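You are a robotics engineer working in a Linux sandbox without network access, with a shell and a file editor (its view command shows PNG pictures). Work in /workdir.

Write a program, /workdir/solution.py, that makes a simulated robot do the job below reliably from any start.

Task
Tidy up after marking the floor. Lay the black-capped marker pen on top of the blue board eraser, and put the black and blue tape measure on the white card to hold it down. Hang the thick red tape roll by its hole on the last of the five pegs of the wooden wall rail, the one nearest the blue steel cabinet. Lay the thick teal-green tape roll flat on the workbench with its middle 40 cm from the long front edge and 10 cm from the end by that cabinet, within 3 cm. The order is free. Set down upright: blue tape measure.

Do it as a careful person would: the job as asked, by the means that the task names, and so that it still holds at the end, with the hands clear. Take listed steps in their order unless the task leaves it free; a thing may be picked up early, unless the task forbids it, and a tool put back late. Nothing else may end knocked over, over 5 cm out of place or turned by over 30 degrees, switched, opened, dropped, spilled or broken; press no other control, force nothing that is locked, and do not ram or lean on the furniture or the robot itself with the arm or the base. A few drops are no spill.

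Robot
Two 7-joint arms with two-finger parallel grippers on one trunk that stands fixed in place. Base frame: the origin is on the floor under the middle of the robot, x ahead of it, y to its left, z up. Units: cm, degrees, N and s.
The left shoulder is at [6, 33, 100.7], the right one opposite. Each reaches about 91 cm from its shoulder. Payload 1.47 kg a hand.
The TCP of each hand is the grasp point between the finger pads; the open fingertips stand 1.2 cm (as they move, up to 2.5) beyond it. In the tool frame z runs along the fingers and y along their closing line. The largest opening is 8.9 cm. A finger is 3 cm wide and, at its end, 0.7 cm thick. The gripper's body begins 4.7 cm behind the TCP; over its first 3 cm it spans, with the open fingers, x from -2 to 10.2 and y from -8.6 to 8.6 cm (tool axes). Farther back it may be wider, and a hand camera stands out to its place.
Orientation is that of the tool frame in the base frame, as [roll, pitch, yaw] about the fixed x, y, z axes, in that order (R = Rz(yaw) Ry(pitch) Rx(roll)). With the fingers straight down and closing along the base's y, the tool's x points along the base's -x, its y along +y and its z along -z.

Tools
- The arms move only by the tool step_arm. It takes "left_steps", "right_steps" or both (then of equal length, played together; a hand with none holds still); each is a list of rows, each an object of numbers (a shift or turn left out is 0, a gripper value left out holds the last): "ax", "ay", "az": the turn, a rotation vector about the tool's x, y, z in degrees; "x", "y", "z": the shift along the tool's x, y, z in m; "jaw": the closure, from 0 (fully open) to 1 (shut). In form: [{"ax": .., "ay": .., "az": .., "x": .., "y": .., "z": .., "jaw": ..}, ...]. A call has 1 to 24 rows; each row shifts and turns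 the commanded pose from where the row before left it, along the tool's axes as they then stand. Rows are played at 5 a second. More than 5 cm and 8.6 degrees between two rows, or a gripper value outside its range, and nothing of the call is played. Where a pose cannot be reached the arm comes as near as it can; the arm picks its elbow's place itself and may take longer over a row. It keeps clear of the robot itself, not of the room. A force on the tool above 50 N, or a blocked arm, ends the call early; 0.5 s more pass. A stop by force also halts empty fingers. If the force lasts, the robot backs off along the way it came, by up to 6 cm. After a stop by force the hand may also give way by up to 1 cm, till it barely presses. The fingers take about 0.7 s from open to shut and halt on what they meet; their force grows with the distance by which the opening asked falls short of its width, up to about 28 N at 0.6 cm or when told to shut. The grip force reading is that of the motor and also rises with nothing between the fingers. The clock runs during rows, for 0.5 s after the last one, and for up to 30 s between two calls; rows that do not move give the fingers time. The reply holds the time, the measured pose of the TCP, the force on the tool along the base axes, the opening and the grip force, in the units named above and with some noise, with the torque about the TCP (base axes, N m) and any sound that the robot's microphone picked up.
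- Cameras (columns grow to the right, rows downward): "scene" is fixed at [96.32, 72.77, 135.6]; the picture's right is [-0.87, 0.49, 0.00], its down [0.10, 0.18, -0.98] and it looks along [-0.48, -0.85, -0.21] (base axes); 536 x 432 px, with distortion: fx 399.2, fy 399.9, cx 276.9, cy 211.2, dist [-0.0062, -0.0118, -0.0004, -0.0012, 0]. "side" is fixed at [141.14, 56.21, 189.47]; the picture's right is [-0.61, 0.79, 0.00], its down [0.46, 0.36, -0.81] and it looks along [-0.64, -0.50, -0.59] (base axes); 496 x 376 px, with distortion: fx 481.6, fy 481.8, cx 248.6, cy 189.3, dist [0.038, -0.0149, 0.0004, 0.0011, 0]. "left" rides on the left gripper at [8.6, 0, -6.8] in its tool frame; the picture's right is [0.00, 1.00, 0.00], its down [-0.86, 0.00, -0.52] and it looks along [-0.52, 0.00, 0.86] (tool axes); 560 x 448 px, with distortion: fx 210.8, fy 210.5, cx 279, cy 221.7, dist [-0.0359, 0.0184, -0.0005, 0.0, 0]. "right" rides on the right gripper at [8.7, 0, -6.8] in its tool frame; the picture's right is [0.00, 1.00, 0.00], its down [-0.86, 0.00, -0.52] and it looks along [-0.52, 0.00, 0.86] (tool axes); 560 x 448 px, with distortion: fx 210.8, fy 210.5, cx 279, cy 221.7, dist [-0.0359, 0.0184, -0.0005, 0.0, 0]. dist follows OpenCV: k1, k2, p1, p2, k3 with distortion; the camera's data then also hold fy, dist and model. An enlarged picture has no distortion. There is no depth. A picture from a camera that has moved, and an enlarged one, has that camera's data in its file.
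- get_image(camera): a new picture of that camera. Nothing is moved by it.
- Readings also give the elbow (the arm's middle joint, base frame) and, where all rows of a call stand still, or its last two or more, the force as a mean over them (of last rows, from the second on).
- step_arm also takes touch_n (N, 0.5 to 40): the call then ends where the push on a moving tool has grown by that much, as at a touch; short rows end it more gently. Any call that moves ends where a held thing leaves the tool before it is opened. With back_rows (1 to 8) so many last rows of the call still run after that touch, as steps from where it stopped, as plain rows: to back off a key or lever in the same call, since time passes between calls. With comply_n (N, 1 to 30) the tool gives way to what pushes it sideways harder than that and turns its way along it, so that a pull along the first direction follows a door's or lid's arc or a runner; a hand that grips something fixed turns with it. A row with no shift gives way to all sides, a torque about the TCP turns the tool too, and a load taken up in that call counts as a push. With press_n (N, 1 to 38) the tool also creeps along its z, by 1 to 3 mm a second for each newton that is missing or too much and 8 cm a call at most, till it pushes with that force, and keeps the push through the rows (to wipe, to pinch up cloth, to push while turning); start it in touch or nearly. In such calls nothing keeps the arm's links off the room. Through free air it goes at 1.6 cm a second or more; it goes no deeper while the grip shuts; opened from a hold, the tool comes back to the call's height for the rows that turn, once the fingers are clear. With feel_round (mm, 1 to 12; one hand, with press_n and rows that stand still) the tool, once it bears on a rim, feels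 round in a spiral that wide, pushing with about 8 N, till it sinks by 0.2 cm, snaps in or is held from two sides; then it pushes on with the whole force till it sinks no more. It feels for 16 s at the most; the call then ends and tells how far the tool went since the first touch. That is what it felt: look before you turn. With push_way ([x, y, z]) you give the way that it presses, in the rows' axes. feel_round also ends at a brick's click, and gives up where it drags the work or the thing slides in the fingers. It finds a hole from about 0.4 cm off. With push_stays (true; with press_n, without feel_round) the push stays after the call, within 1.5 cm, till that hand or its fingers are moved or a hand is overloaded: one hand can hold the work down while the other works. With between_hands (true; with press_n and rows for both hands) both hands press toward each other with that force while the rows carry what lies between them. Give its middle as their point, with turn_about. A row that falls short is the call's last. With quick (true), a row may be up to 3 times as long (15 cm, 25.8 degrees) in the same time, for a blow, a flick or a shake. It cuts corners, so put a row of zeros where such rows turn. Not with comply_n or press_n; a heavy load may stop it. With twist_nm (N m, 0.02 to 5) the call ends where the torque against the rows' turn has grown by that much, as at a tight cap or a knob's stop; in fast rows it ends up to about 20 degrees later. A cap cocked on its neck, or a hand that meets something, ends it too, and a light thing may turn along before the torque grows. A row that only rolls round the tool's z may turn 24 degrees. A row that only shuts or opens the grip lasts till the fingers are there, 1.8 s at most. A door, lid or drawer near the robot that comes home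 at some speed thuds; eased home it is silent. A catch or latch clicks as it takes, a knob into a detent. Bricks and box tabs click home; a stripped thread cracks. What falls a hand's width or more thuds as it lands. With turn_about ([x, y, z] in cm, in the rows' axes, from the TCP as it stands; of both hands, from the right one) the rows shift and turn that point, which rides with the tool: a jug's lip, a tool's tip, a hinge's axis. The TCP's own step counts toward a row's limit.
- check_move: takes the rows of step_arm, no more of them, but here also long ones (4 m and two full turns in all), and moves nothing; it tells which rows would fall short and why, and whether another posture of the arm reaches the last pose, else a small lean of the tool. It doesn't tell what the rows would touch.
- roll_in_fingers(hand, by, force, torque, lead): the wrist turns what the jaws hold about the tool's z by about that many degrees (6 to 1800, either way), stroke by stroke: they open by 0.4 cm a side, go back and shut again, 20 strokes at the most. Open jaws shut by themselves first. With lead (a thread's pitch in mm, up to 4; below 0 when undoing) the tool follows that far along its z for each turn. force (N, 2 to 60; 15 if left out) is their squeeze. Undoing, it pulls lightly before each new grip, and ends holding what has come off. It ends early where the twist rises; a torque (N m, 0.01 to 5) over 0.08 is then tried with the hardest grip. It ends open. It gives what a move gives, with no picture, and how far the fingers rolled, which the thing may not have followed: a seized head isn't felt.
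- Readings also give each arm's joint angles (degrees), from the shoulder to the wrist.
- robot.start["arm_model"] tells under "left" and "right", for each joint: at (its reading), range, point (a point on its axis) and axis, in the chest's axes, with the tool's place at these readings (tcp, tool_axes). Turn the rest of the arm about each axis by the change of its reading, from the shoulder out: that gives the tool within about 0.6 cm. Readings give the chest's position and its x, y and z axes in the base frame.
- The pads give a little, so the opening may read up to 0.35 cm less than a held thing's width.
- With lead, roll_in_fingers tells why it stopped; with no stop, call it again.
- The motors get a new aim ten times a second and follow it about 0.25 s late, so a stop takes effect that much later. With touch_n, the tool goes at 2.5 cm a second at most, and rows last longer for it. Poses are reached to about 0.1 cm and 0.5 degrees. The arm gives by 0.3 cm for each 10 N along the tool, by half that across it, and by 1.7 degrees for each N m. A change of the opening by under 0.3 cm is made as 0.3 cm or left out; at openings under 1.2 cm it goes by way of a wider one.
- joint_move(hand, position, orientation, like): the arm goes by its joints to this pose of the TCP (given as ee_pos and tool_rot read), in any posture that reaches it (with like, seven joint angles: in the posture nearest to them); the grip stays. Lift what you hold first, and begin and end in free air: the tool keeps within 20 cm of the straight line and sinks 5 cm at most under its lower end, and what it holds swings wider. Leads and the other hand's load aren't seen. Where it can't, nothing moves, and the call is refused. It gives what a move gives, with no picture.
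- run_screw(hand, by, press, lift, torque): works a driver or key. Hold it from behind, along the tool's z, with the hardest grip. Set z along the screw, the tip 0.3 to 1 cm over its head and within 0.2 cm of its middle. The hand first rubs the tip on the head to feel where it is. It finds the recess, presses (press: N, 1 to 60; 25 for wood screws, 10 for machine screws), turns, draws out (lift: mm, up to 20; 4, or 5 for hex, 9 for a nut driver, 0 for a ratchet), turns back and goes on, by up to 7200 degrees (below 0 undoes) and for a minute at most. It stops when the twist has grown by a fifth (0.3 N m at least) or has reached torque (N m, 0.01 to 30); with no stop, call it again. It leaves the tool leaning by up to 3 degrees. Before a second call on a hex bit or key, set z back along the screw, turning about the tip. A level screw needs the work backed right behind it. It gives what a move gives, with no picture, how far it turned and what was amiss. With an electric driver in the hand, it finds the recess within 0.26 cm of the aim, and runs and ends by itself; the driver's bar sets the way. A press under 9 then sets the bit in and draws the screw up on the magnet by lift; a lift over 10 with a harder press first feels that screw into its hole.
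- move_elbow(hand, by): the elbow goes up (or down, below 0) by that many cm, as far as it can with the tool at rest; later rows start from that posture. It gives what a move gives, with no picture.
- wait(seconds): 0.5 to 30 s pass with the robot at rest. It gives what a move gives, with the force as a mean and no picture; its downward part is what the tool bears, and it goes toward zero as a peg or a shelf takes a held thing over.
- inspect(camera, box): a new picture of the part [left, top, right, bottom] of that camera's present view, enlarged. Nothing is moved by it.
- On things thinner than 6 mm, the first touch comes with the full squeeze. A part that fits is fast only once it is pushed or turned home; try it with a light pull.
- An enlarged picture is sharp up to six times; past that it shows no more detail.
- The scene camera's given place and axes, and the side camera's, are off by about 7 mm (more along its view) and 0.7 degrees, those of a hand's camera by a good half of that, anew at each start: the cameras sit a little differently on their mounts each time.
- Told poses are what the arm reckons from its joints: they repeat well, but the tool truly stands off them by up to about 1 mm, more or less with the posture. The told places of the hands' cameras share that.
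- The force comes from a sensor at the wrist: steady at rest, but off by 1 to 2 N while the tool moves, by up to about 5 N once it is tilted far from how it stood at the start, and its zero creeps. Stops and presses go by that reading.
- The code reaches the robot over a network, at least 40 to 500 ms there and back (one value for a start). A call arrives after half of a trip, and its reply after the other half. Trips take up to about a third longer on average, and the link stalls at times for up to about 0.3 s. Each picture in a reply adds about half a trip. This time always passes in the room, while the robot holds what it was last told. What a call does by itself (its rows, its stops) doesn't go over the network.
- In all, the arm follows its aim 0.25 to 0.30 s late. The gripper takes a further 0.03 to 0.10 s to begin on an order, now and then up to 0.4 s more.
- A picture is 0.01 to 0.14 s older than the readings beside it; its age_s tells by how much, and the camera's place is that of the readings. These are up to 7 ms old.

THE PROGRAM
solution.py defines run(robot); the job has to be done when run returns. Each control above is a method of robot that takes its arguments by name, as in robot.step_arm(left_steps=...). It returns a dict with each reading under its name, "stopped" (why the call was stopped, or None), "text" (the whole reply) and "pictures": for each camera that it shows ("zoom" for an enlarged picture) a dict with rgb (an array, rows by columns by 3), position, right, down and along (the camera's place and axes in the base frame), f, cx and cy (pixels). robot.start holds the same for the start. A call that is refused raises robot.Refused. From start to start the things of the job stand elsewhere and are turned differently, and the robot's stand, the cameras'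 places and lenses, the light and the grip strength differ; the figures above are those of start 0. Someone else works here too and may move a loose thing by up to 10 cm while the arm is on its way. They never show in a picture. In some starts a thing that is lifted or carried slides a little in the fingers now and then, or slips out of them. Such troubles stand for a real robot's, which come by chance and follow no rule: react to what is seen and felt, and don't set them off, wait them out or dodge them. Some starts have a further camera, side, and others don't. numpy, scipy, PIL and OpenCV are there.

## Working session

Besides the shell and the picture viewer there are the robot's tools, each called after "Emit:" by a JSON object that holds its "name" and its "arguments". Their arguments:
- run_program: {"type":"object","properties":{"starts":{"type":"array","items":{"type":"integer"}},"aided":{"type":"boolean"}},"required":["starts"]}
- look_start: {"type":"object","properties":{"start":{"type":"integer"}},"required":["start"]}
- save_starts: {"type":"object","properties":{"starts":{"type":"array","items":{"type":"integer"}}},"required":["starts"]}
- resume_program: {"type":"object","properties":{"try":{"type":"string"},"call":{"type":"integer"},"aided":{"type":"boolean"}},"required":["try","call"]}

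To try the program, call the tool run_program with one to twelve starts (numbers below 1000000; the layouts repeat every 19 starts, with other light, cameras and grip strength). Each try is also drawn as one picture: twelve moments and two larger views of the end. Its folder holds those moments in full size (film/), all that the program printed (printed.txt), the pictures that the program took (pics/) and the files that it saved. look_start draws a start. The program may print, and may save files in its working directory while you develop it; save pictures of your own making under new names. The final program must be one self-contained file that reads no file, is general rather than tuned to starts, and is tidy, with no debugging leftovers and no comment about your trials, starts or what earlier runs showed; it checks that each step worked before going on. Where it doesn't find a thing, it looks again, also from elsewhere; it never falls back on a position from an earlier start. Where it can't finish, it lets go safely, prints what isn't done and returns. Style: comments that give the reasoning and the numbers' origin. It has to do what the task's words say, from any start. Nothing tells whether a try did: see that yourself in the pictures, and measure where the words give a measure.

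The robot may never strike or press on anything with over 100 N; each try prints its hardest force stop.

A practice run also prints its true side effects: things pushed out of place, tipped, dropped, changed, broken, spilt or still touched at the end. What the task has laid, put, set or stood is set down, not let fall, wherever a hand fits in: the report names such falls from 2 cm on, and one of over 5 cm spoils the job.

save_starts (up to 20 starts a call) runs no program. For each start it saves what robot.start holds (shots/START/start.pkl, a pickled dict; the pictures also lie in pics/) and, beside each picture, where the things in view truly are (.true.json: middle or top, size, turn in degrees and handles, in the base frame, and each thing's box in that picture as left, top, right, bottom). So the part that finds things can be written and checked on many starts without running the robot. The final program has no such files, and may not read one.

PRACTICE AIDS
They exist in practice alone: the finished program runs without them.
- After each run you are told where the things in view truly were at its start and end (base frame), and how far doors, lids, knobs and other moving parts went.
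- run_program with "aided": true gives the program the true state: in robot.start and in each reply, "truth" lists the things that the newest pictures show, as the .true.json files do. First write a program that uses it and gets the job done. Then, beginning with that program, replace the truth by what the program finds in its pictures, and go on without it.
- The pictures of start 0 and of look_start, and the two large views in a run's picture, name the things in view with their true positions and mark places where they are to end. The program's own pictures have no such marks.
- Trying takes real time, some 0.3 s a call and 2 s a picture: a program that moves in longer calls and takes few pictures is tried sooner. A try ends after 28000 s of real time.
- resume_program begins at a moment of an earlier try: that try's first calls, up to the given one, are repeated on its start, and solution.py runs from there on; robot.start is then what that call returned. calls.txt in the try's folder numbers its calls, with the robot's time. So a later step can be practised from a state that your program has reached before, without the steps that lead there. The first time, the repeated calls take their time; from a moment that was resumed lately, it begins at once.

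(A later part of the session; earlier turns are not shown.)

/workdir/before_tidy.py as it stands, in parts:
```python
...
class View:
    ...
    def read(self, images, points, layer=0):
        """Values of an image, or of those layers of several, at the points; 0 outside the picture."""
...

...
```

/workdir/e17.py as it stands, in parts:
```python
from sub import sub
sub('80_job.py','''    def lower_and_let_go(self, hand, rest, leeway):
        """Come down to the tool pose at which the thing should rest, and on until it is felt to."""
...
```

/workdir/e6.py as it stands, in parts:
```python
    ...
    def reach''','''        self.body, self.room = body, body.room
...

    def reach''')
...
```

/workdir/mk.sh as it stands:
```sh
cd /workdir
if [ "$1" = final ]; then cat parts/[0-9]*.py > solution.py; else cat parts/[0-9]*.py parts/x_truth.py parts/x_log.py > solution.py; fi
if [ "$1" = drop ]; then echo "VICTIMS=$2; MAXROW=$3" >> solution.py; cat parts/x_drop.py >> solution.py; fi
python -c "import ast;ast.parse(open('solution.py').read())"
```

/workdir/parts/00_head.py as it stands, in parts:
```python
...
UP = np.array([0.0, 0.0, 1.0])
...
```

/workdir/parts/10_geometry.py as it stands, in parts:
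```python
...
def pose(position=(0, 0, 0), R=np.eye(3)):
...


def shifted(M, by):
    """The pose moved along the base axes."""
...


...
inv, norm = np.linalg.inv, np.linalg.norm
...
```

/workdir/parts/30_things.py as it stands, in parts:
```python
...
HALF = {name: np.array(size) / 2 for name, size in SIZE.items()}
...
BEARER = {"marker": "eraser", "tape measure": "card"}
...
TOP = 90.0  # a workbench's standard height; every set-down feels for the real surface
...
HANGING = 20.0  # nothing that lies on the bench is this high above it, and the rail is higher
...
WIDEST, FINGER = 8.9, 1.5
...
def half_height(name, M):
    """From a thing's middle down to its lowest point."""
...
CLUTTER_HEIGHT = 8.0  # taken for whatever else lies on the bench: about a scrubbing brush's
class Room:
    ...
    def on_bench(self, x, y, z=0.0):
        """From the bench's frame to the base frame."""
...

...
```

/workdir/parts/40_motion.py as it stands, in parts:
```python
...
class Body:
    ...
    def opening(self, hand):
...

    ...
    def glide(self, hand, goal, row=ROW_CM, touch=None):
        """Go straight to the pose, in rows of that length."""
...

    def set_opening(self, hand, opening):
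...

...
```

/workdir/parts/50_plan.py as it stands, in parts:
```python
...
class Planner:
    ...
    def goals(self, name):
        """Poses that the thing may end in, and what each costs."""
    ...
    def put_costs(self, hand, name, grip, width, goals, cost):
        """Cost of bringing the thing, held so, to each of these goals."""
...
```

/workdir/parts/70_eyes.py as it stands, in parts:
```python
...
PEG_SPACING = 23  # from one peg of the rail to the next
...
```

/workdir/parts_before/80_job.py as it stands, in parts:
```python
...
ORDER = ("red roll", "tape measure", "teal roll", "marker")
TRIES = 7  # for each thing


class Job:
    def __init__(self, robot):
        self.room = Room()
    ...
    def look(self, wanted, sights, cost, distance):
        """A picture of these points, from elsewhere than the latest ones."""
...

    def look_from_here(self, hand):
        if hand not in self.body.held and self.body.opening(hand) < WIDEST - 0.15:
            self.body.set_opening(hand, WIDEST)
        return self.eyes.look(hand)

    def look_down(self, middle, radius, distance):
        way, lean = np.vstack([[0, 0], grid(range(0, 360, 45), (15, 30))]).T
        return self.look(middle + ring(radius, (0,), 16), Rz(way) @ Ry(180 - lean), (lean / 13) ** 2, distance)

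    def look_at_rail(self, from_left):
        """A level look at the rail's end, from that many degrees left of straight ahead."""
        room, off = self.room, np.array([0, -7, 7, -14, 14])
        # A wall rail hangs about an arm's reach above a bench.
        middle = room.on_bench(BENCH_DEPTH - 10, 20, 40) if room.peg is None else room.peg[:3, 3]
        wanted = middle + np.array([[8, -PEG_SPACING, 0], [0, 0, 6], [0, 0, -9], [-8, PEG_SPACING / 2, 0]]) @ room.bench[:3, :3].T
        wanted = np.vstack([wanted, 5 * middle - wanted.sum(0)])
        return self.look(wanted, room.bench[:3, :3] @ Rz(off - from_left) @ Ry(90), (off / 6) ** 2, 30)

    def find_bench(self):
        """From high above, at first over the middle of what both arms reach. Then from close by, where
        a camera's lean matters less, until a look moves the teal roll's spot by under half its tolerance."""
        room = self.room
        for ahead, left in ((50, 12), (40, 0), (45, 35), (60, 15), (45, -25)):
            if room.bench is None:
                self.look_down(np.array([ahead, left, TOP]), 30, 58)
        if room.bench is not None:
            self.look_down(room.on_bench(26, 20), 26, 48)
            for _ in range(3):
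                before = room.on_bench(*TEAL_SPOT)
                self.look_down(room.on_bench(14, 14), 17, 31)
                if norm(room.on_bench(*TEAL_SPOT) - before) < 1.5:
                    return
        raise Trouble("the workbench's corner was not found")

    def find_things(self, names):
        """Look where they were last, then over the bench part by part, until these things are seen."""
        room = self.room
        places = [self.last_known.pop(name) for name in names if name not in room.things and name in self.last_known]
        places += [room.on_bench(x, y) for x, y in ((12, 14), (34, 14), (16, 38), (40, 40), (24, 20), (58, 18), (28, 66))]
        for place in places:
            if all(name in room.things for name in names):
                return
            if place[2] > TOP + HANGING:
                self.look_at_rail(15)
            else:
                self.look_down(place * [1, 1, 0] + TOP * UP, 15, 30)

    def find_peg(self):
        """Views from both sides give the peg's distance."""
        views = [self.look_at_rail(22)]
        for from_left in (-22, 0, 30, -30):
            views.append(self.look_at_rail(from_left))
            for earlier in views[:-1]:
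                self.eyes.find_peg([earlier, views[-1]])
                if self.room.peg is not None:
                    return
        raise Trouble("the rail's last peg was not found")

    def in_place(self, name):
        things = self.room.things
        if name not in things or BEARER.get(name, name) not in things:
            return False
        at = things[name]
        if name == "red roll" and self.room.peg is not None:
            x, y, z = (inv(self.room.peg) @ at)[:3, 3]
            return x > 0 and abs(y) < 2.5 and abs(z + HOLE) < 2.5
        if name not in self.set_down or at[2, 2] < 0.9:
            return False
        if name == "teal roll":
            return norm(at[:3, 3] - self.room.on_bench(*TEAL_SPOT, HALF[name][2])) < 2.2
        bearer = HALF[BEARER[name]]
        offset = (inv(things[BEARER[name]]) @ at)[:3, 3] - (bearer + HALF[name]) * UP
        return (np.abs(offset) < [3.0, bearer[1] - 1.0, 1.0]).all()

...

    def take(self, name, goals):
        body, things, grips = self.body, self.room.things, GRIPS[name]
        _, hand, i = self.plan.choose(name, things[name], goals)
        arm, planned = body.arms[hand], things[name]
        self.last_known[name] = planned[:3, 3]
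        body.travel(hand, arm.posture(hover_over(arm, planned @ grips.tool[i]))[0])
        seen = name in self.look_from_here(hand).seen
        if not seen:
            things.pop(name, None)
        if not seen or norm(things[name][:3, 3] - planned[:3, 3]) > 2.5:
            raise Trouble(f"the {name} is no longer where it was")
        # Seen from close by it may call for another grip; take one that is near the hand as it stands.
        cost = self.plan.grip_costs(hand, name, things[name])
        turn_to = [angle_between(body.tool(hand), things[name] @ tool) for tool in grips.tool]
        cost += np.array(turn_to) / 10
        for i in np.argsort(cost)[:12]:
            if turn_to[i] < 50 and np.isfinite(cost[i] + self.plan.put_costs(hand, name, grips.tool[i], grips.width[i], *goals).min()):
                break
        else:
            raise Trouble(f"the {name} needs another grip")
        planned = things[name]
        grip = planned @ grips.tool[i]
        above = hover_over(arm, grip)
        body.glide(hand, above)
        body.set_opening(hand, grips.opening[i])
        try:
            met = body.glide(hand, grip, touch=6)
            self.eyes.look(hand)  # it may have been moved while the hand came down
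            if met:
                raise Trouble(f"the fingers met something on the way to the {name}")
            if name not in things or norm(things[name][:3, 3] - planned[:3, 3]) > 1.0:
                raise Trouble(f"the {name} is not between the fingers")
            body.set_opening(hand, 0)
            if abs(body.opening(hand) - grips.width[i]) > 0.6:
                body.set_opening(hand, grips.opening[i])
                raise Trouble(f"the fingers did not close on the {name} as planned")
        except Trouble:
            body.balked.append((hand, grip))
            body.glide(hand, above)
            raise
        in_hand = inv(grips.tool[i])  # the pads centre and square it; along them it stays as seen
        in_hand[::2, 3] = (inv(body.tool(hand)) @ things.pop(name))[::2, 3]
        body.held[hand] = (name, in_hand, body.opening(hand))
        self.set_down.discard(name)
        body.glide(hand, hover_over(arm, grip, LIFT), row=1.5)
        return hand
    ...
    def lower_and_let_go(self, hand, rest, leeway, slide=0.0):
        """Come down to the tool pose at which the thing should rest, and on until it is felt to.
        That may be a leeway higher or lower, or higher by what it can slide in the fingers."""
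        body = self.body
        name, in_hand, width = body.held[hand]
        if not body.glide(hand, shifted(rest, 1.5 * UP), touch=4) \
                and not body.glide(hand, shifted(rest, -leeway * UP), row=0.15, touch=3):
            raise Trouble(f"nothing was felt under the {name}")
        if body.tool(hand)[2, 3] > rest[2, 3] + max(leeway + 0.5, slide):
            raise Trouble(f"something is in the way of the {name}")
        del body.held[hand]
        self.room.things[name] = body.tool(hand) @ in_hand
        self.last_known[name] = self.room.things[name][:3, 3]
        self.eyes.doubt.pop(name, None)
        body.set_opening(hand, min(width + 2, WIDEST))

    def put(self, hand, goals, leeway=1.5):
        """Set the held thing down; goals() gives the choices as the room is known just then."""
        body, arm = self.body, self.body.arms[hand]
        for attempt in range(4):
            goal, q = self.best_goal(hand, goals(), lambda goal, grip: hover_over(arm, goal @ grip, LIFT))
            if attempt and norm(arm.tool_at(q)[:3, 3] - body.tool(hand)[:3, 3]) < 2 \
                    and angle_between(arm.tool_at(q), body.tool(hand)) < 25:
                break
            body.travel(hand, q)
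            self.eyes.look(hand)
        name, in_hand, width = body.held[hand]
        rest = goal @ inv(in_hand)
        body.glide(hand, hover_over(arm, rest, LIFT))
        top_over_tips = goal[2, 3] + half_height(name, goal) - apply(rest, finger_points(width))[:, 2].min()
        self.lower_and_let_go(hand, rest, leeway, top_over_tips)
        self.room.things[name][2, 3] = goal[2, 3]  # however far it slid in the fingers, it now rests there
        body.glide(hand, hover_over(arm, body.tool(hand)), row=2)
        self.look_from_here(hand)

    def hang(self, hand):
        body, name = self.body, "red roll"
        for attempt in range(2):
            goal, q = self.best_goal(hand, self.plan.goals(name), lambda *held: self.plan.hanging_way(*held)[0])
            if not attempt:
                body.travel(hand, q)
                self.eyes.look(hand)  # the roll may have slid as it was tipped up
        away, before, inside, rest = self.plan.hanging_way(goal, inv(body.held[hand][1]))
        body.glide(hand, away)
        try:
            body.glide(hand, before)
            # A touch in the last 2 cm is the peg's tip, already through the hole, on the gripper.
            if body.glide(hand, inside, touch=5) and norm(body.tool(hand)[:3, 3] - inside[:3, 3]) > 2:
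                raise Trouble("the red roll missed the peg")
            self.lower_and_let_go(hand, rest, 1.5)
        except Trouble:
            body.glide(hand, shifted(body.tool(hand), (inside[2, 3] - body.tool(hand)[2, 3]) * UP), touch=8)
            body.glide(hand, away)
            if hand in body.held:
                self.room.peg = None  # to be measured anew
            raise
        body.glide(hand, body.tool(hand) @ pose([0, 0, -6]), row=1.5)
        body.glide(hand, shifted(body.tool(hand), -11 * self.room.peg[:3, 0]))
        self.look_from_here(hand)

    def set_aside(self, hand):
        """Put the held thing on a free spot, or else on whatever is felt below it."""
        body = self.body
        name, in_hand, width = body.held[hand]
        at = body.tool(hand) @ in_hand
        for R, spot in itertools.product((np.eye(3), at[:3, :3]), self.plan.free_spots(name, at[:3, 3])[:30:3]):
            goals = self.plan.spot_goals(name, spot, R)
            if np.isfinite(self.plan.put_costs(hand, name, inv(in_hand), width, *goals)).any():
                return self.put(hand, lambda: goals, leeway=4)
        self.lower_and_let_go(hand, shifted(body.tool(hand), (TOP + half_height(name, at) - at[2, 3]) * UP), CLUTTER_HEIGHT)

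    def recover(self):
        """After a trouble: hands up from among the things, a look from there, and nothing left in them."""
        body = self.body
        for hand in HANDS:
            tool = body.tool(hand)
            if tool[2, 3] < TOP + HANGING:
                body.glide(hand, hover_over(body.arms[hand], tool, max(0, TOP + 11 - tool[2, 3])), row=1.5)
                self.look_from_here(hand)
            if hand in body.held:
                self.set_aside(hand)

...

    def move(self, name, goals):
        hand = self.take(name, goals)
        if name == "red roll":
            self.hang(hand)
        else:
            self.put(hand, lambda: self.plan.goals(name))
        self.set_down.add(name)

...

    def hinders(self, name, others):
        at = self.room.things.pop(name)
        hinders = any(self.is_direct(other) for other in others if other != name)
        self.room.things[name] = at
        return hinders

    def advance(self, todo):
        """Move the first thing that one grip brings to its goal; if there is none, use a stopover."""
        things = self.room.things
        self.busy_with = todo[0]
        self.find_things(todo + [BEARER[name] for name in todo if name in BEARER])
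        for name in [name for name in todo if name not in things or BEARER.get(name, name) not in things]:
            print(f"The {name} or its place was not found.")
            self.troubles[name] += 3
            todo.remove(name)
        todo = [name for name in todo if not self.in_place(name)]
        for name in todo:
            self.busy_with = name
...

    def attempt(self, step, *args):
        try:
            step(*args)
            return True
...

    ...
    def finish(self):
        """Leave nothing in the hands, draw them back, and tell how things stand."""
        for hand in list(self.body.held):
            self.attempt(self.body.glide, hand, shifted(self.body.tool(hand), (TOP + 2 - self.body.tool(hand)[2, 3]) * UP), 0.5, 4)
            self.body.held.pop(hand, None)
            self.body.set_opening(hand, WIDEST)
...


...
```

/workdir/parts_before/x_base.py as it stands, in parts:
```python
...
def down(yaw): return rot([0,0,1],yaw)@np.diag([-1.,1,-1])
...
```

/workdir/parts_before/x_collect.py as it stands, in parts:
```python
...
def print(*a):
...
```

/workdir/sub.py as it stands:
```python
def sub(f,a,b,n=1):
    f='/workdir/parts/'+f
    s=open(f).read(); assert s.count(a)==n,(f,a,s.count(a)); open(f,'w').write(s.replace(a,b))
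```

```bash
cd /workdir && cat > e23.py <<'EOF'
from sub import sub
F='80_job.py'
sub(F,'''TRIES = 7  # for each thing


class Job:
''','''TRIES = 7  # for each thing: enough for being moved, slipping and a stopover, each of them twice
# Forces that count as a touch. They lie above the 1 to 2 N by which the sensor is off while the tool
# moves, and are lower the slower the move is.
BUMP, NEAR_TOUCH, TOUCH = 6, 4, 3


class Job:
    """Looks, takes and puts, until every thing is seen in its place."""

''')
sub(F,'''    def look_from_here(self, hand):
''','''    def look_from_here(self, hand):
        """With empty fingers wide open: so they hide least, and show how the camera sits."""
''')
sub(F,'''    def look_down(self, middle, radius, distance):
''','''    def look_down(self, middle, radius, distance):
        """A look at a round patch of the bench, from straight above by choice, else leaning."""
''')
sub(F,'''        wanted = middle + np.array([[8, -PEG_SPACING, 0], [0, 0, 6], [0, 0, -9], [-8, PEG_SPACING / 2, 0]]) @ room.bench[:3, :3].T
        wanted = np.vstack([wanted, 5 * middle - wanted.sum(0)])
''','''        # The place where a further peg would be, a hanging roll's top and bottom, and the way in.
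        around = np.array([[8, -PEG_SPACING, 0], [0, 0, 6], [0, 0, -9], [-8, PEG_SPACING / 2, 0]])
        wanted = middle + np.vstack([around, -around.sum(0)]) @ room.bench[:3, :3].T  # centred on the peg
''')
sub(F,'''        """From high above, at first over the middle of what both arms reach. Then from close by, where
        a camera's lean matters less, until a look moves the teal roll's spot by under half its tolerance."""
''','''        """From high above, at first over the middle of what both arms reach, then round about. Then
        from close by, where a camera's lean matters less, until a look moves the teal roll's spot by
        under half its tolerance."""
''')
sub(F,'''        """Look where they were last, then over the bench part by part, until these things are seen."""
        room = self.room
        places = [self.last_known.pop(name) for name in names if name not in room.things and name in self.last_known]
        places += [room.on_bench(x, y) for x, y in ((12, 14), (34, 14), (16, 38), (40, 40), (24, 20), (58, 18), (28, 66))]
''','''        """Look where they were last, then over the bench part by part, until these things are seen."""
        room = self.room
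        places = [self.last_known.pop(name) for name in names if name not in room.things and name in self.last_known]
        # Overlapping patches of 30 cm that cover what the arms reach, from the near corner outward.
        patches = (12, 14), (34, 14), (16, 38), (40, 40), (24, 20), (58, 18), (28, 66)
        places += [room.on_bench(x, y) for x, y in patches]
''')
sub(F,'''        """Views from both sides give the peg's distance."""
''','''        """Views from both sides, about 45 degrees apart, give the peg's distance."""
''')
sub(F,'''    def in_place(self, name):
        things = self.room.things
''','''    def in_place(self, name):
        """Whether the thing was last seen where the task wants it."""
        things = self.room.things
''')
sub(F,'''            x, y, z = (inv(self.room.peg) @ at)[:3, 3]
            return x > 0''','''            x, y, z = (inv(self.room.peg) @ at)[:3, 3]  # behind the bend, with the rod well inside the hole
            return x > 0''')
sub(F,'''        if name not in self.set_down or at[2, 2] < 0.9:
            return False
        if name == "teal roll":
''','''        if name not in self.set_down or at[2, 2] < 0.9:  # it only fell there, or is not the right way up
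            return False
        if name == "teal roll":  # the task's 3 cm, less what the roll's and the corner's places may be off
''')
sub(F,'''        bearer = HALF[BEARER[name]]
        offset''','''        # Its middle is within the middle half of the bearer's length, and 1 cm inside the long edges.
        bearer = HALF[BEARER[name]]
        offset''')
sub(F,'''    def take(self, name, goals):
''','''    def take(self, name, goals):
        """Grip and lift the thing in a way that suits these goals; gives the hand. It is looked at from
        just above and again between the fingers, since someone may have moved it meanwhile."""
''')
sub(F,'''        if not seen or norm(things[name][:3, 3] - planned[:3, 3]) > 2.5:
''','''        if not seen or norm(things[name][:3, 3] - planned[:3, 3]) > 2.5:  # more than a far look is off
''')
sub(F,'''        for i in np.argsort(cost)[:12]:
            if turn_to[i] < 50 and np.isfinite(cost[i] + self.plan.put_costs(hand, name, grips.tool[i], grips.width[i], *goals).min()):
                break
''','''        for i in np.argsort(cost)[:12]:
            if turn_to[i] < 50 and np.isfinite(
                    cost[i] + self.plan.put_costs(hand, name, grips.tool[i], grips.width[i], *goals).min()):
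                break
''')
sub(F,'''            met = body.glide(hand, grip, touch=6)
            self.eyes.look(hand)  # it may have been moved while the hand came down
''','''            met = body.glide(hand, grip, touch=BUMP)
            self.eyes.look(hand)
''')
sub(F,'''            if name not in things or norm(things[name][:3, 3] - planned[:3, 3]) > 1.0:
''','''            if name not in things or norm(things[name][:3, 3] - planned[:3, 3]) > 1.0:  # of 1.5 to spare
''')
sub(F,'''            if abs(body.opening(hand) - grips.width[i]) > 0.6:
''','''            if abs(body.opening(hand) - grips.width[i]) > 0.6:  # the pads give by 0.35 at most
''')
sub(F,'''        if not body.glide(hand, shifted(rest, 1.5 * UP), touch=4) \\
                and not body.glide(hand, shifted(rest, -leeway * UP), row=0.15, touch=3):
''','''        # A stop comes 0.25 s late: in rows of 0.15 cm that is 0.2 cm, or about 7 N in the arm's give.
        if not body.glide(hand, shifted(rest, 1.5 * UP), touch=NEAR_TOUCH) \\
                and not body.glide(hand, shifted(rest, -leeway * UP), row=0.15, touch=TOUCH):
''')
sub(F,'''        body.set_opening(hand, min(width + 2, WIDEST))
''','''        body.set_opening(hand, min(width + 2, WIDEST))  # 1 cm a side frees it and spares its neighbours
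''')
sub(F,'''        """Set the held thing down; goals() gives the choices as the room is known just then."""
''','''        """Set the held thing down. goals() gives the choices as the room is known just then; the
        hand follows them until a look from above the goal no longer changes it much."""
''')
sub(F,'''    def hang(self, hand):
''','''    def hang(self, hand):
        """Tip the roll up, pass its hole over the peg, lower it until the peg bears it, and draw back."""
''')
sub(F,'''            if body.glide(hand, inside, touch=5) and''','''            if body.glide(hand, inside, touch=5) and''')
sub(F,'''        except Trouble:
            body.glide(hand, shifted(body.tool(hand), (inside''','''        except Trouble:  # back out at the height at which the hole clears the peg's tip
            body.glide(hand, shifted(body.tool(hand), (inside''')
sub(F,'''        body.glide(hand, body.tool(hand) @ pose([0, 0, -6]), row=1.5)
''','''        # Along the fingers until their 4.3 cm pads are out of the roll, then away for a look at it.
        body.glide(hand, body.tool(hand) @ pose([0, 0, -6]), row=1.5)
''')
sub(F,'''        self.lower_and_let_go(hand, shifted(body.tool(hand), (TOP + half_height(name, at) - at[2, 3]) * UP), CLUTTER_HEIGHT)
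''','''        on_the_bench = shifted(body.tool(hand), (TOP + half_height(name, at) - at[2, 3]) * UP)
        self.lower_and_let_go(hand, on_the_bench, CLUTTER_HEIGHT)
''')
sub(F,'''            if tool[2, 3] < TOP + HANGING:
''','''            if tool[2, 3] < TOP + HANGING:  # at 11 cm the fingertips pass over the clutter
''')
sub(F,'''    def move(self, name, goals):
''','''    def move(self, name, goals):
        """One thing from where it lies to where it is to end."""
''')
sub(F,'''    def hinders(self, name, others):
''','''    def hinders(self, name, others):
        """Whether one of the others could be done if this thing were gone."""
''')
sub(F,'''            self.troubles[name] += 3
''','''            self.troubles[name] += 3  # so it is searched for three times in all
''')
sub(F,'''    def attempt(self, step, *args):
''','''    def attempt(self, step, *args):
        """Do a step and tell whether it worked; if not, say why."""
''')
sub(F,'''        for hand in list(self.body.held):
            self.attempt(self.body.glide, hand, shifted(self.body.tool(hand), (TOP + 2 - self.body.tool(hand)[2, 3]) * UP), 0.5, 4)
''','''        for hand in list(self.body.held):  # straight down until the thing is felt to rest
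            tool = self.body.tool(hand)
            self.attempt(self.body.glide, hand, shifted(tool, (TOP + 2 - tool[2, 3]) * UP), 0.5, NEAR_TOUCH)
''')
EOF
cp -r parts parts_before23 && python e23.py && awk 'length>120{print FILENAME": "FNR}' parts/[0-9]*.py; grep -n "touch=" parts/[0-9]*.py
```

```text
parts/40_motion.py:68:    def follow(self, hand, way, touch=None):
parts/40_motion.py:89:    def glide(self, hand, goal, row=ROW_CM, touch=None):
parts/80_job.py:153:            met = body.glide(hand, grip, touch=BUMP)
parts/80_job.py:190:        if not body.glide(hand, shifted(rest, 1.5 * UP), touch=NEAR_TOUCH) \
parts/80_job.py:191:                and not body.glide(hand, shifted(rest, -leeway * UP), row=0.15, touch=TOUCH):
parts/80_job.py:234:            if body.glide(hand, inside, touch=5) and norm(body.tool(hand)[:3, 3] - inside[:3, 3]) > 2:
parts/80_job.py:238:            body.glide(hand, shifted(body.tool(hand), (inside[2, 3] - body.tool(hand)[2, 3]) * UP), touch=8)
```

```bash
cd /workdir && cat > e24.py <<'EOF'
from sub import sub
F='80_job.py'
sub(F,"inside, touch=5)","inside, touch=BUMP)")
sub(F,"* UP), touch=8)","* UP), touch=BUMP)")
sub(F,"or about 7 N in the arm's give","or about 6 N in the arm's give")
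sub(F,'''            if body.glide(hand, inside, touch=BUMP) and''','''            if body.glide(hand, inside, touch=BUMP) and''')
EOF
python e24.py && sh mk.sh final && awk 'length>120{print FILENAME": "FNR}' solution.py
cat > astcmp.py <<'EOF'
import ast,difflib,sys
def norm(p):
    t=ast.parse(open(p).read())
    for n in ast.walk(t):
        if isinstance(n,(ast.Module,ast.FunctionDef,ast.ClassDef)) and n.body and isinstance(n.body[0],ast.Expr) and isinstance(getattr(n.body[0],'value',None),ast.Constant) and isinstance(n.body[0].value.value,str):
            n.body=n.body[1:] or [ast.Pass()]
    return ast.unparse(t).splitlines()
for l in difflib.unified_diff(norm(sys.argv[1]),norm(sys.argv[2]),lineterm='',n=0): print(l[:230])
EOF
python astcmp.py before_tidy.py solution.py
cat > unused.py <<'EOF'
import ast,re
s=open('solution.py').read(); t=ast.parse(s)
defs=set(); uses={}
for n in ast.walk(t):
    if isinstance(n,(ast.FunctionDef,ast.ClassDef)): defs.add(n.name)
    if isinstance(n,ast.Name):
        if isinstance(n.ctx,ast.Store): defs.add(n.id)
        else: uses[n.id]=1
    if isinstance(n,ast.Attribute):
        if isinstance(n.ctx,ast.Store): defs.add(n.attr)
        else: uses[n.attr]=1
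print('unused',sorted(d for d in defs if d not in uses))
for f in ast.walk(t):
    if isinstance(f,ast.FunctionDef):
        st={n.id for n in ast.walk(f) if isinstance(n,ast.Name) and isinstance(n.ctx,ast.Store)}|{a.arg for a in f.args.args}
        ld={n.id for n in ast.walk(f) if isinstance(n,ast.Name) and isinstance(n.ctx,ast.Load)}
        if st-ld-{'_','self'}: print(f.name,st-ld)
EOF
python unused.py
```

```text
--- 
+++ 
@@ -152,2 +152,2 @@
-WIDEST = 8.9
-FINGER = 1.5
+HANGING = 20.0
+WIDEST, FINGER = (8.9, 1.5)
@@ -155 +154,0 @@
-HANGING = 20.0
@@ -231,0 +231,2 @@
+MOST_ROWS = 24
+ROW_CM, ROW_DEGREES = (2.5, 6.0)
@@ -291,2 +292,3 @@
-        for first in range(0, len(rows), 24):
-            stopped = self.note(hand, self.robot.step_arm(**{hand + '_steps': rows[first:first + 24]}, **guard))
+        for first in range(0, len(rows), MOST_ROWS):
+            part = slice(first, first + MOST_ROWS)
+            stopped = self.note(hand, self.robot.step_arm(**{hand + '_steps': rows[part]}, **guard))
@@ -297 +299 @@
-            reached, aim = (self.tool(hand), way[:first + 24][-1])
+            reached, aim = (self.tool(hand), way[part][-1])
@@ -303 +305 @@
-    def glide(self, hand, goal, row=2.5, touch=None):
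+    def glide(self, hand, goal, row=ROW_CM, touch=None):
@@ -305 +307 @@
-        count = int(max(norm(goal[:3, 3] - start[:3, 3]) / row, angle_between(start, goal) / 6)) + 1
+        count = int(max(norm(goal[:3, 3] - start[:3, 3]) / row, angle_between(start, goal) / ROW_DEGREES)) + 1
@@ -352 +354 @@
-        most = max((max(norm(b[:3, 3] - a[:3, 3]) / 2.5, angle_between(a, b) / 6) for a, b in itertools.pairwise(way)))
+        most = max((max(norm(b[:3, 3] - a[:3, 3]) / ROW_CM, angle_between(a, b) / ROW_DEGREES) for a, b in itertools.pairwise(way)))
@@ -387,0 +390,3 @@
+SPINS = np.arange(0.0, 360, 15)
+HOVER = 8.0
+LIFT = 6.0
@@ -392 +397 @@
-        half, rows = (HALF[name], [])
+        half, (length, width, height), rows = (HALF[name], SIZE[name], [])
@@ -403 +408 @@
-                rows.append((pose([along, 0, lowest + 0.25 - half[2]], DOWN @ Rz(flip) @ Ry(tilt)), 1.8, opening, cost))
+                rows.append((pose([along, 0, lowest + 0.25 - half[2]], DOWN @ Rz(flip) @ Ry(tilt)), width, opening, cost))
@@ -407 +412 @@
-                rows.append((pose(R=DOWN @ Rz(around) @ Ry(tilt)) @ pose([0, 0, -0.8]), 7.2 if endwise else 3.2, WIDEST if endwise else 6.5, (tilt / 35) ** 2 + 3 * endwise))
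+                rows.append((pose(R=DOWN @ Rz(around) @ Ry(tilt)) @ pose([0, 0, -0.8]), length if endwise else width, WIDEST if endwise else 6.5, (tilt / 35) ** 2 + 3 * endwise))
@@ -410 +415 @@
-                rows.append((pose([0, -1.1 * np.sign(R[1, 2]), 0.5], R), 7.2, WIDEST, 7.0))
+                rows.append((pose([0, -1.1 * np.sign(R[1, 2]), 0.5], R), length, WIDEST, 7.0))
@@ -412 +417 @@
-                rows.append((pose(R=Rx(side)) @ pose([0, 0, 1.1], DOWN @ Rz(around) @ Ry(tilt)), 7.2 if around % 180 else 6.7, WIDEST, 8 + (tilt / 35) ** 2))
+                rows.append((pose(R=Rx(side)) @ pose([0, 0, 1.1], DOWN @ Rz(around) @ Ry(tilt)), length if around % 180 else height, WIDEST, 8 + (tilt / 35) ** 2))
@@ -414 +418,0 @@
-SPINS = np.arange(0.0, 360, 15)
@@ -416,2 +419,0 @@
-HOVER = 8.0
-LIFT = 6.0
@@ -656 +658,2 @@
-        return (distance < 22) | (distance < 85) & ((sight[..., 2] > 0.6 * distance) | (points[..., 2] > TOP + HANGING))
+        steep, hanging = (sight[..., 2] > 0.6 * distance, points[..., 2] > TOP + HANGING)
+        return (distance < 22) | (distance < 85) & (steep | hanging)
@@ -752 +755,2 @@
-        self.rims, self.cabinet = (np.zeros((0, 5)), np.zeros((0, 3)))
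+        self.rims = np.zeros((0, 5))
+        self.cabinet = np.zeros((0, 3))
@@ -834 +838 @@
-        off_bench = (hits[..., 0] < 0.5) | (hits[..., 0] > BENCH_DEPTH - 1) | (hits[..., 1] < 0.5) | (hits[..., 1] > 200)
+        off_bench = ((hits[..., :2] < 0.5) | (hits[..., :2] > [BENCH_DEPTH - 1, 200])).any(-1)
@@ -904,2 +908,3 @@
-            middles = middles[evidence.view.read(evidence.own, middles[:, None] + probes @ rest.T).max(-1, initial=0) > 0.3]
-            guesses.append(pose(middles[:, None], Rz(looks.spins[:1 if flat_roll else None]) @ rest).reshape(-1, 4, 4))
+            hint = evidence.view.read(evidence.own, middles[:, None] + probes @ rest.T).max(-1, initial=0)
+            turned = Rz(looks.spins[:1 if flat_roll else None]) @ rest
+            guesses.append(pose(middles[hint > 0.3][:, None], turned).reshape(-1, 4, 4))
@@ -911 +916,2 @@
-                shown, fit = np.concatenate([evidence.judge(part, count) for part in np.array_split(guesses, len(guesses) // 3000 + 1)], 1)
+                parts = np.array_split(guesses, len(guesses) // 3000 + 1)
+                shown, fit = np.concatenate([evidence.judge(part, count) for part in parts], 1)
@@ -970,0 +977 @@
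+BUMP, NEAR_TOUCH, TOUCH = (6, 4, 3)
@@ -1007,2 +1014,2 @@
-        wanted = middle + np.array([[8, -PEG_SPACING, 0], [0, 0, 6], [0, 0, -9], [-8, PEG_SPACING / 2, 0]]) @ room.bench[:3, :3].T
-        wanted = np.vstack([wanted, 5 * middle - wanted.sum(0)])
+        around = np.array([[8, -PEG_SPACING, 0], [0, 0, 6], [0, 0, -9], [-8, PEG_SPACING / 2, 0]])
+        wanted = middle + np.vstack([around, -around.sum(0)]) @ room.bench[:3, :3].T
@@ -1028 +1035,2 @@
-        places += [room.on_bench(x, y) for x, y in ((12, 14), (34, 14), (16, 38), (40, 40), (24, 20), (58, 18), (28, 66))]
+        patches = ((12, 14), (34, 14), (16, 38), (40, 40), (24, 20), (58, 18), (28, 66))
+        places += [room.on_bench(x, y) for x, y in patches]
@@ -1088 +1096 @@
-            met = body.glide(hand, grip, touch=6)
+            met = body.glide(hand, grip, touch=BUMP)
@@ -1121 +1129 @@
-        if not body.glide(hand, shifted(rest, 1.5 * UP), touch=4) and (not body.glide(hand, shifted(rest, -leeway * UP), row=0.15, touch=3)):
+        if not body.glide(hand, shifted(rest, 1.5 * UP), touch=NEAR_TOUCH) and (not body.glide(hand, shifted(rest, -leeway * UP), row=0.15, touch=TOUCH)):
@@ -1159 +1167 @@
-            if body.glide(hand, inside, touch=5) and norm(body.tool(hand)[:3, 3] - inside[:3, 3]) > 2:
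+            if body.glide(hand, inside, touch=BUMP) and norm(body.tool(hand)[:3, 3] - inside[:3, 3]) > 2:
@@ -1163 +1171 @@
-            body.glide(hand, shifted(body.tool(hand), (inside[2, 3] - body.tool(hand)[2, 3]) * UP), touch=8)
+            body.glide(hand, shifted(body.tool(hand), (inside[2, 3] - body.tool(hand)[2, 3]) * UP), touch=BUMP)
@@ -1180 +1188,2 @@
-        self.lower_and_let_go(hand, shifted(body.tool(hand), (TOP + half_height(name, at) - at[2, 3]) * UP), CLUTTER_HEIGHT)
+        on_the_bench = shifted(body.tool(hand), (TOP + half_height(name, at) - at[2, 3]) * UP)
+        self.lower_and_let_go(hand, on_the_bench, CLUTTER_HEIGHT)
@@ -1272 +1281,2 @@
-            self.attempt(self.body.glide, hand, shifted(self.body.tool(hand), (TOP + 2 - self.body.tool(hand)[2, 3]) * UP), 0.5, 4)
+            tool = self.body.tool(hand)
+            self.attempt(self.body.glide, hand, shifted(tool, (TOP + 2 - tool[2, 3]) * UP), 0.5, NEAR_TOUCH)
unused ['_', '__init__', 'run']
```

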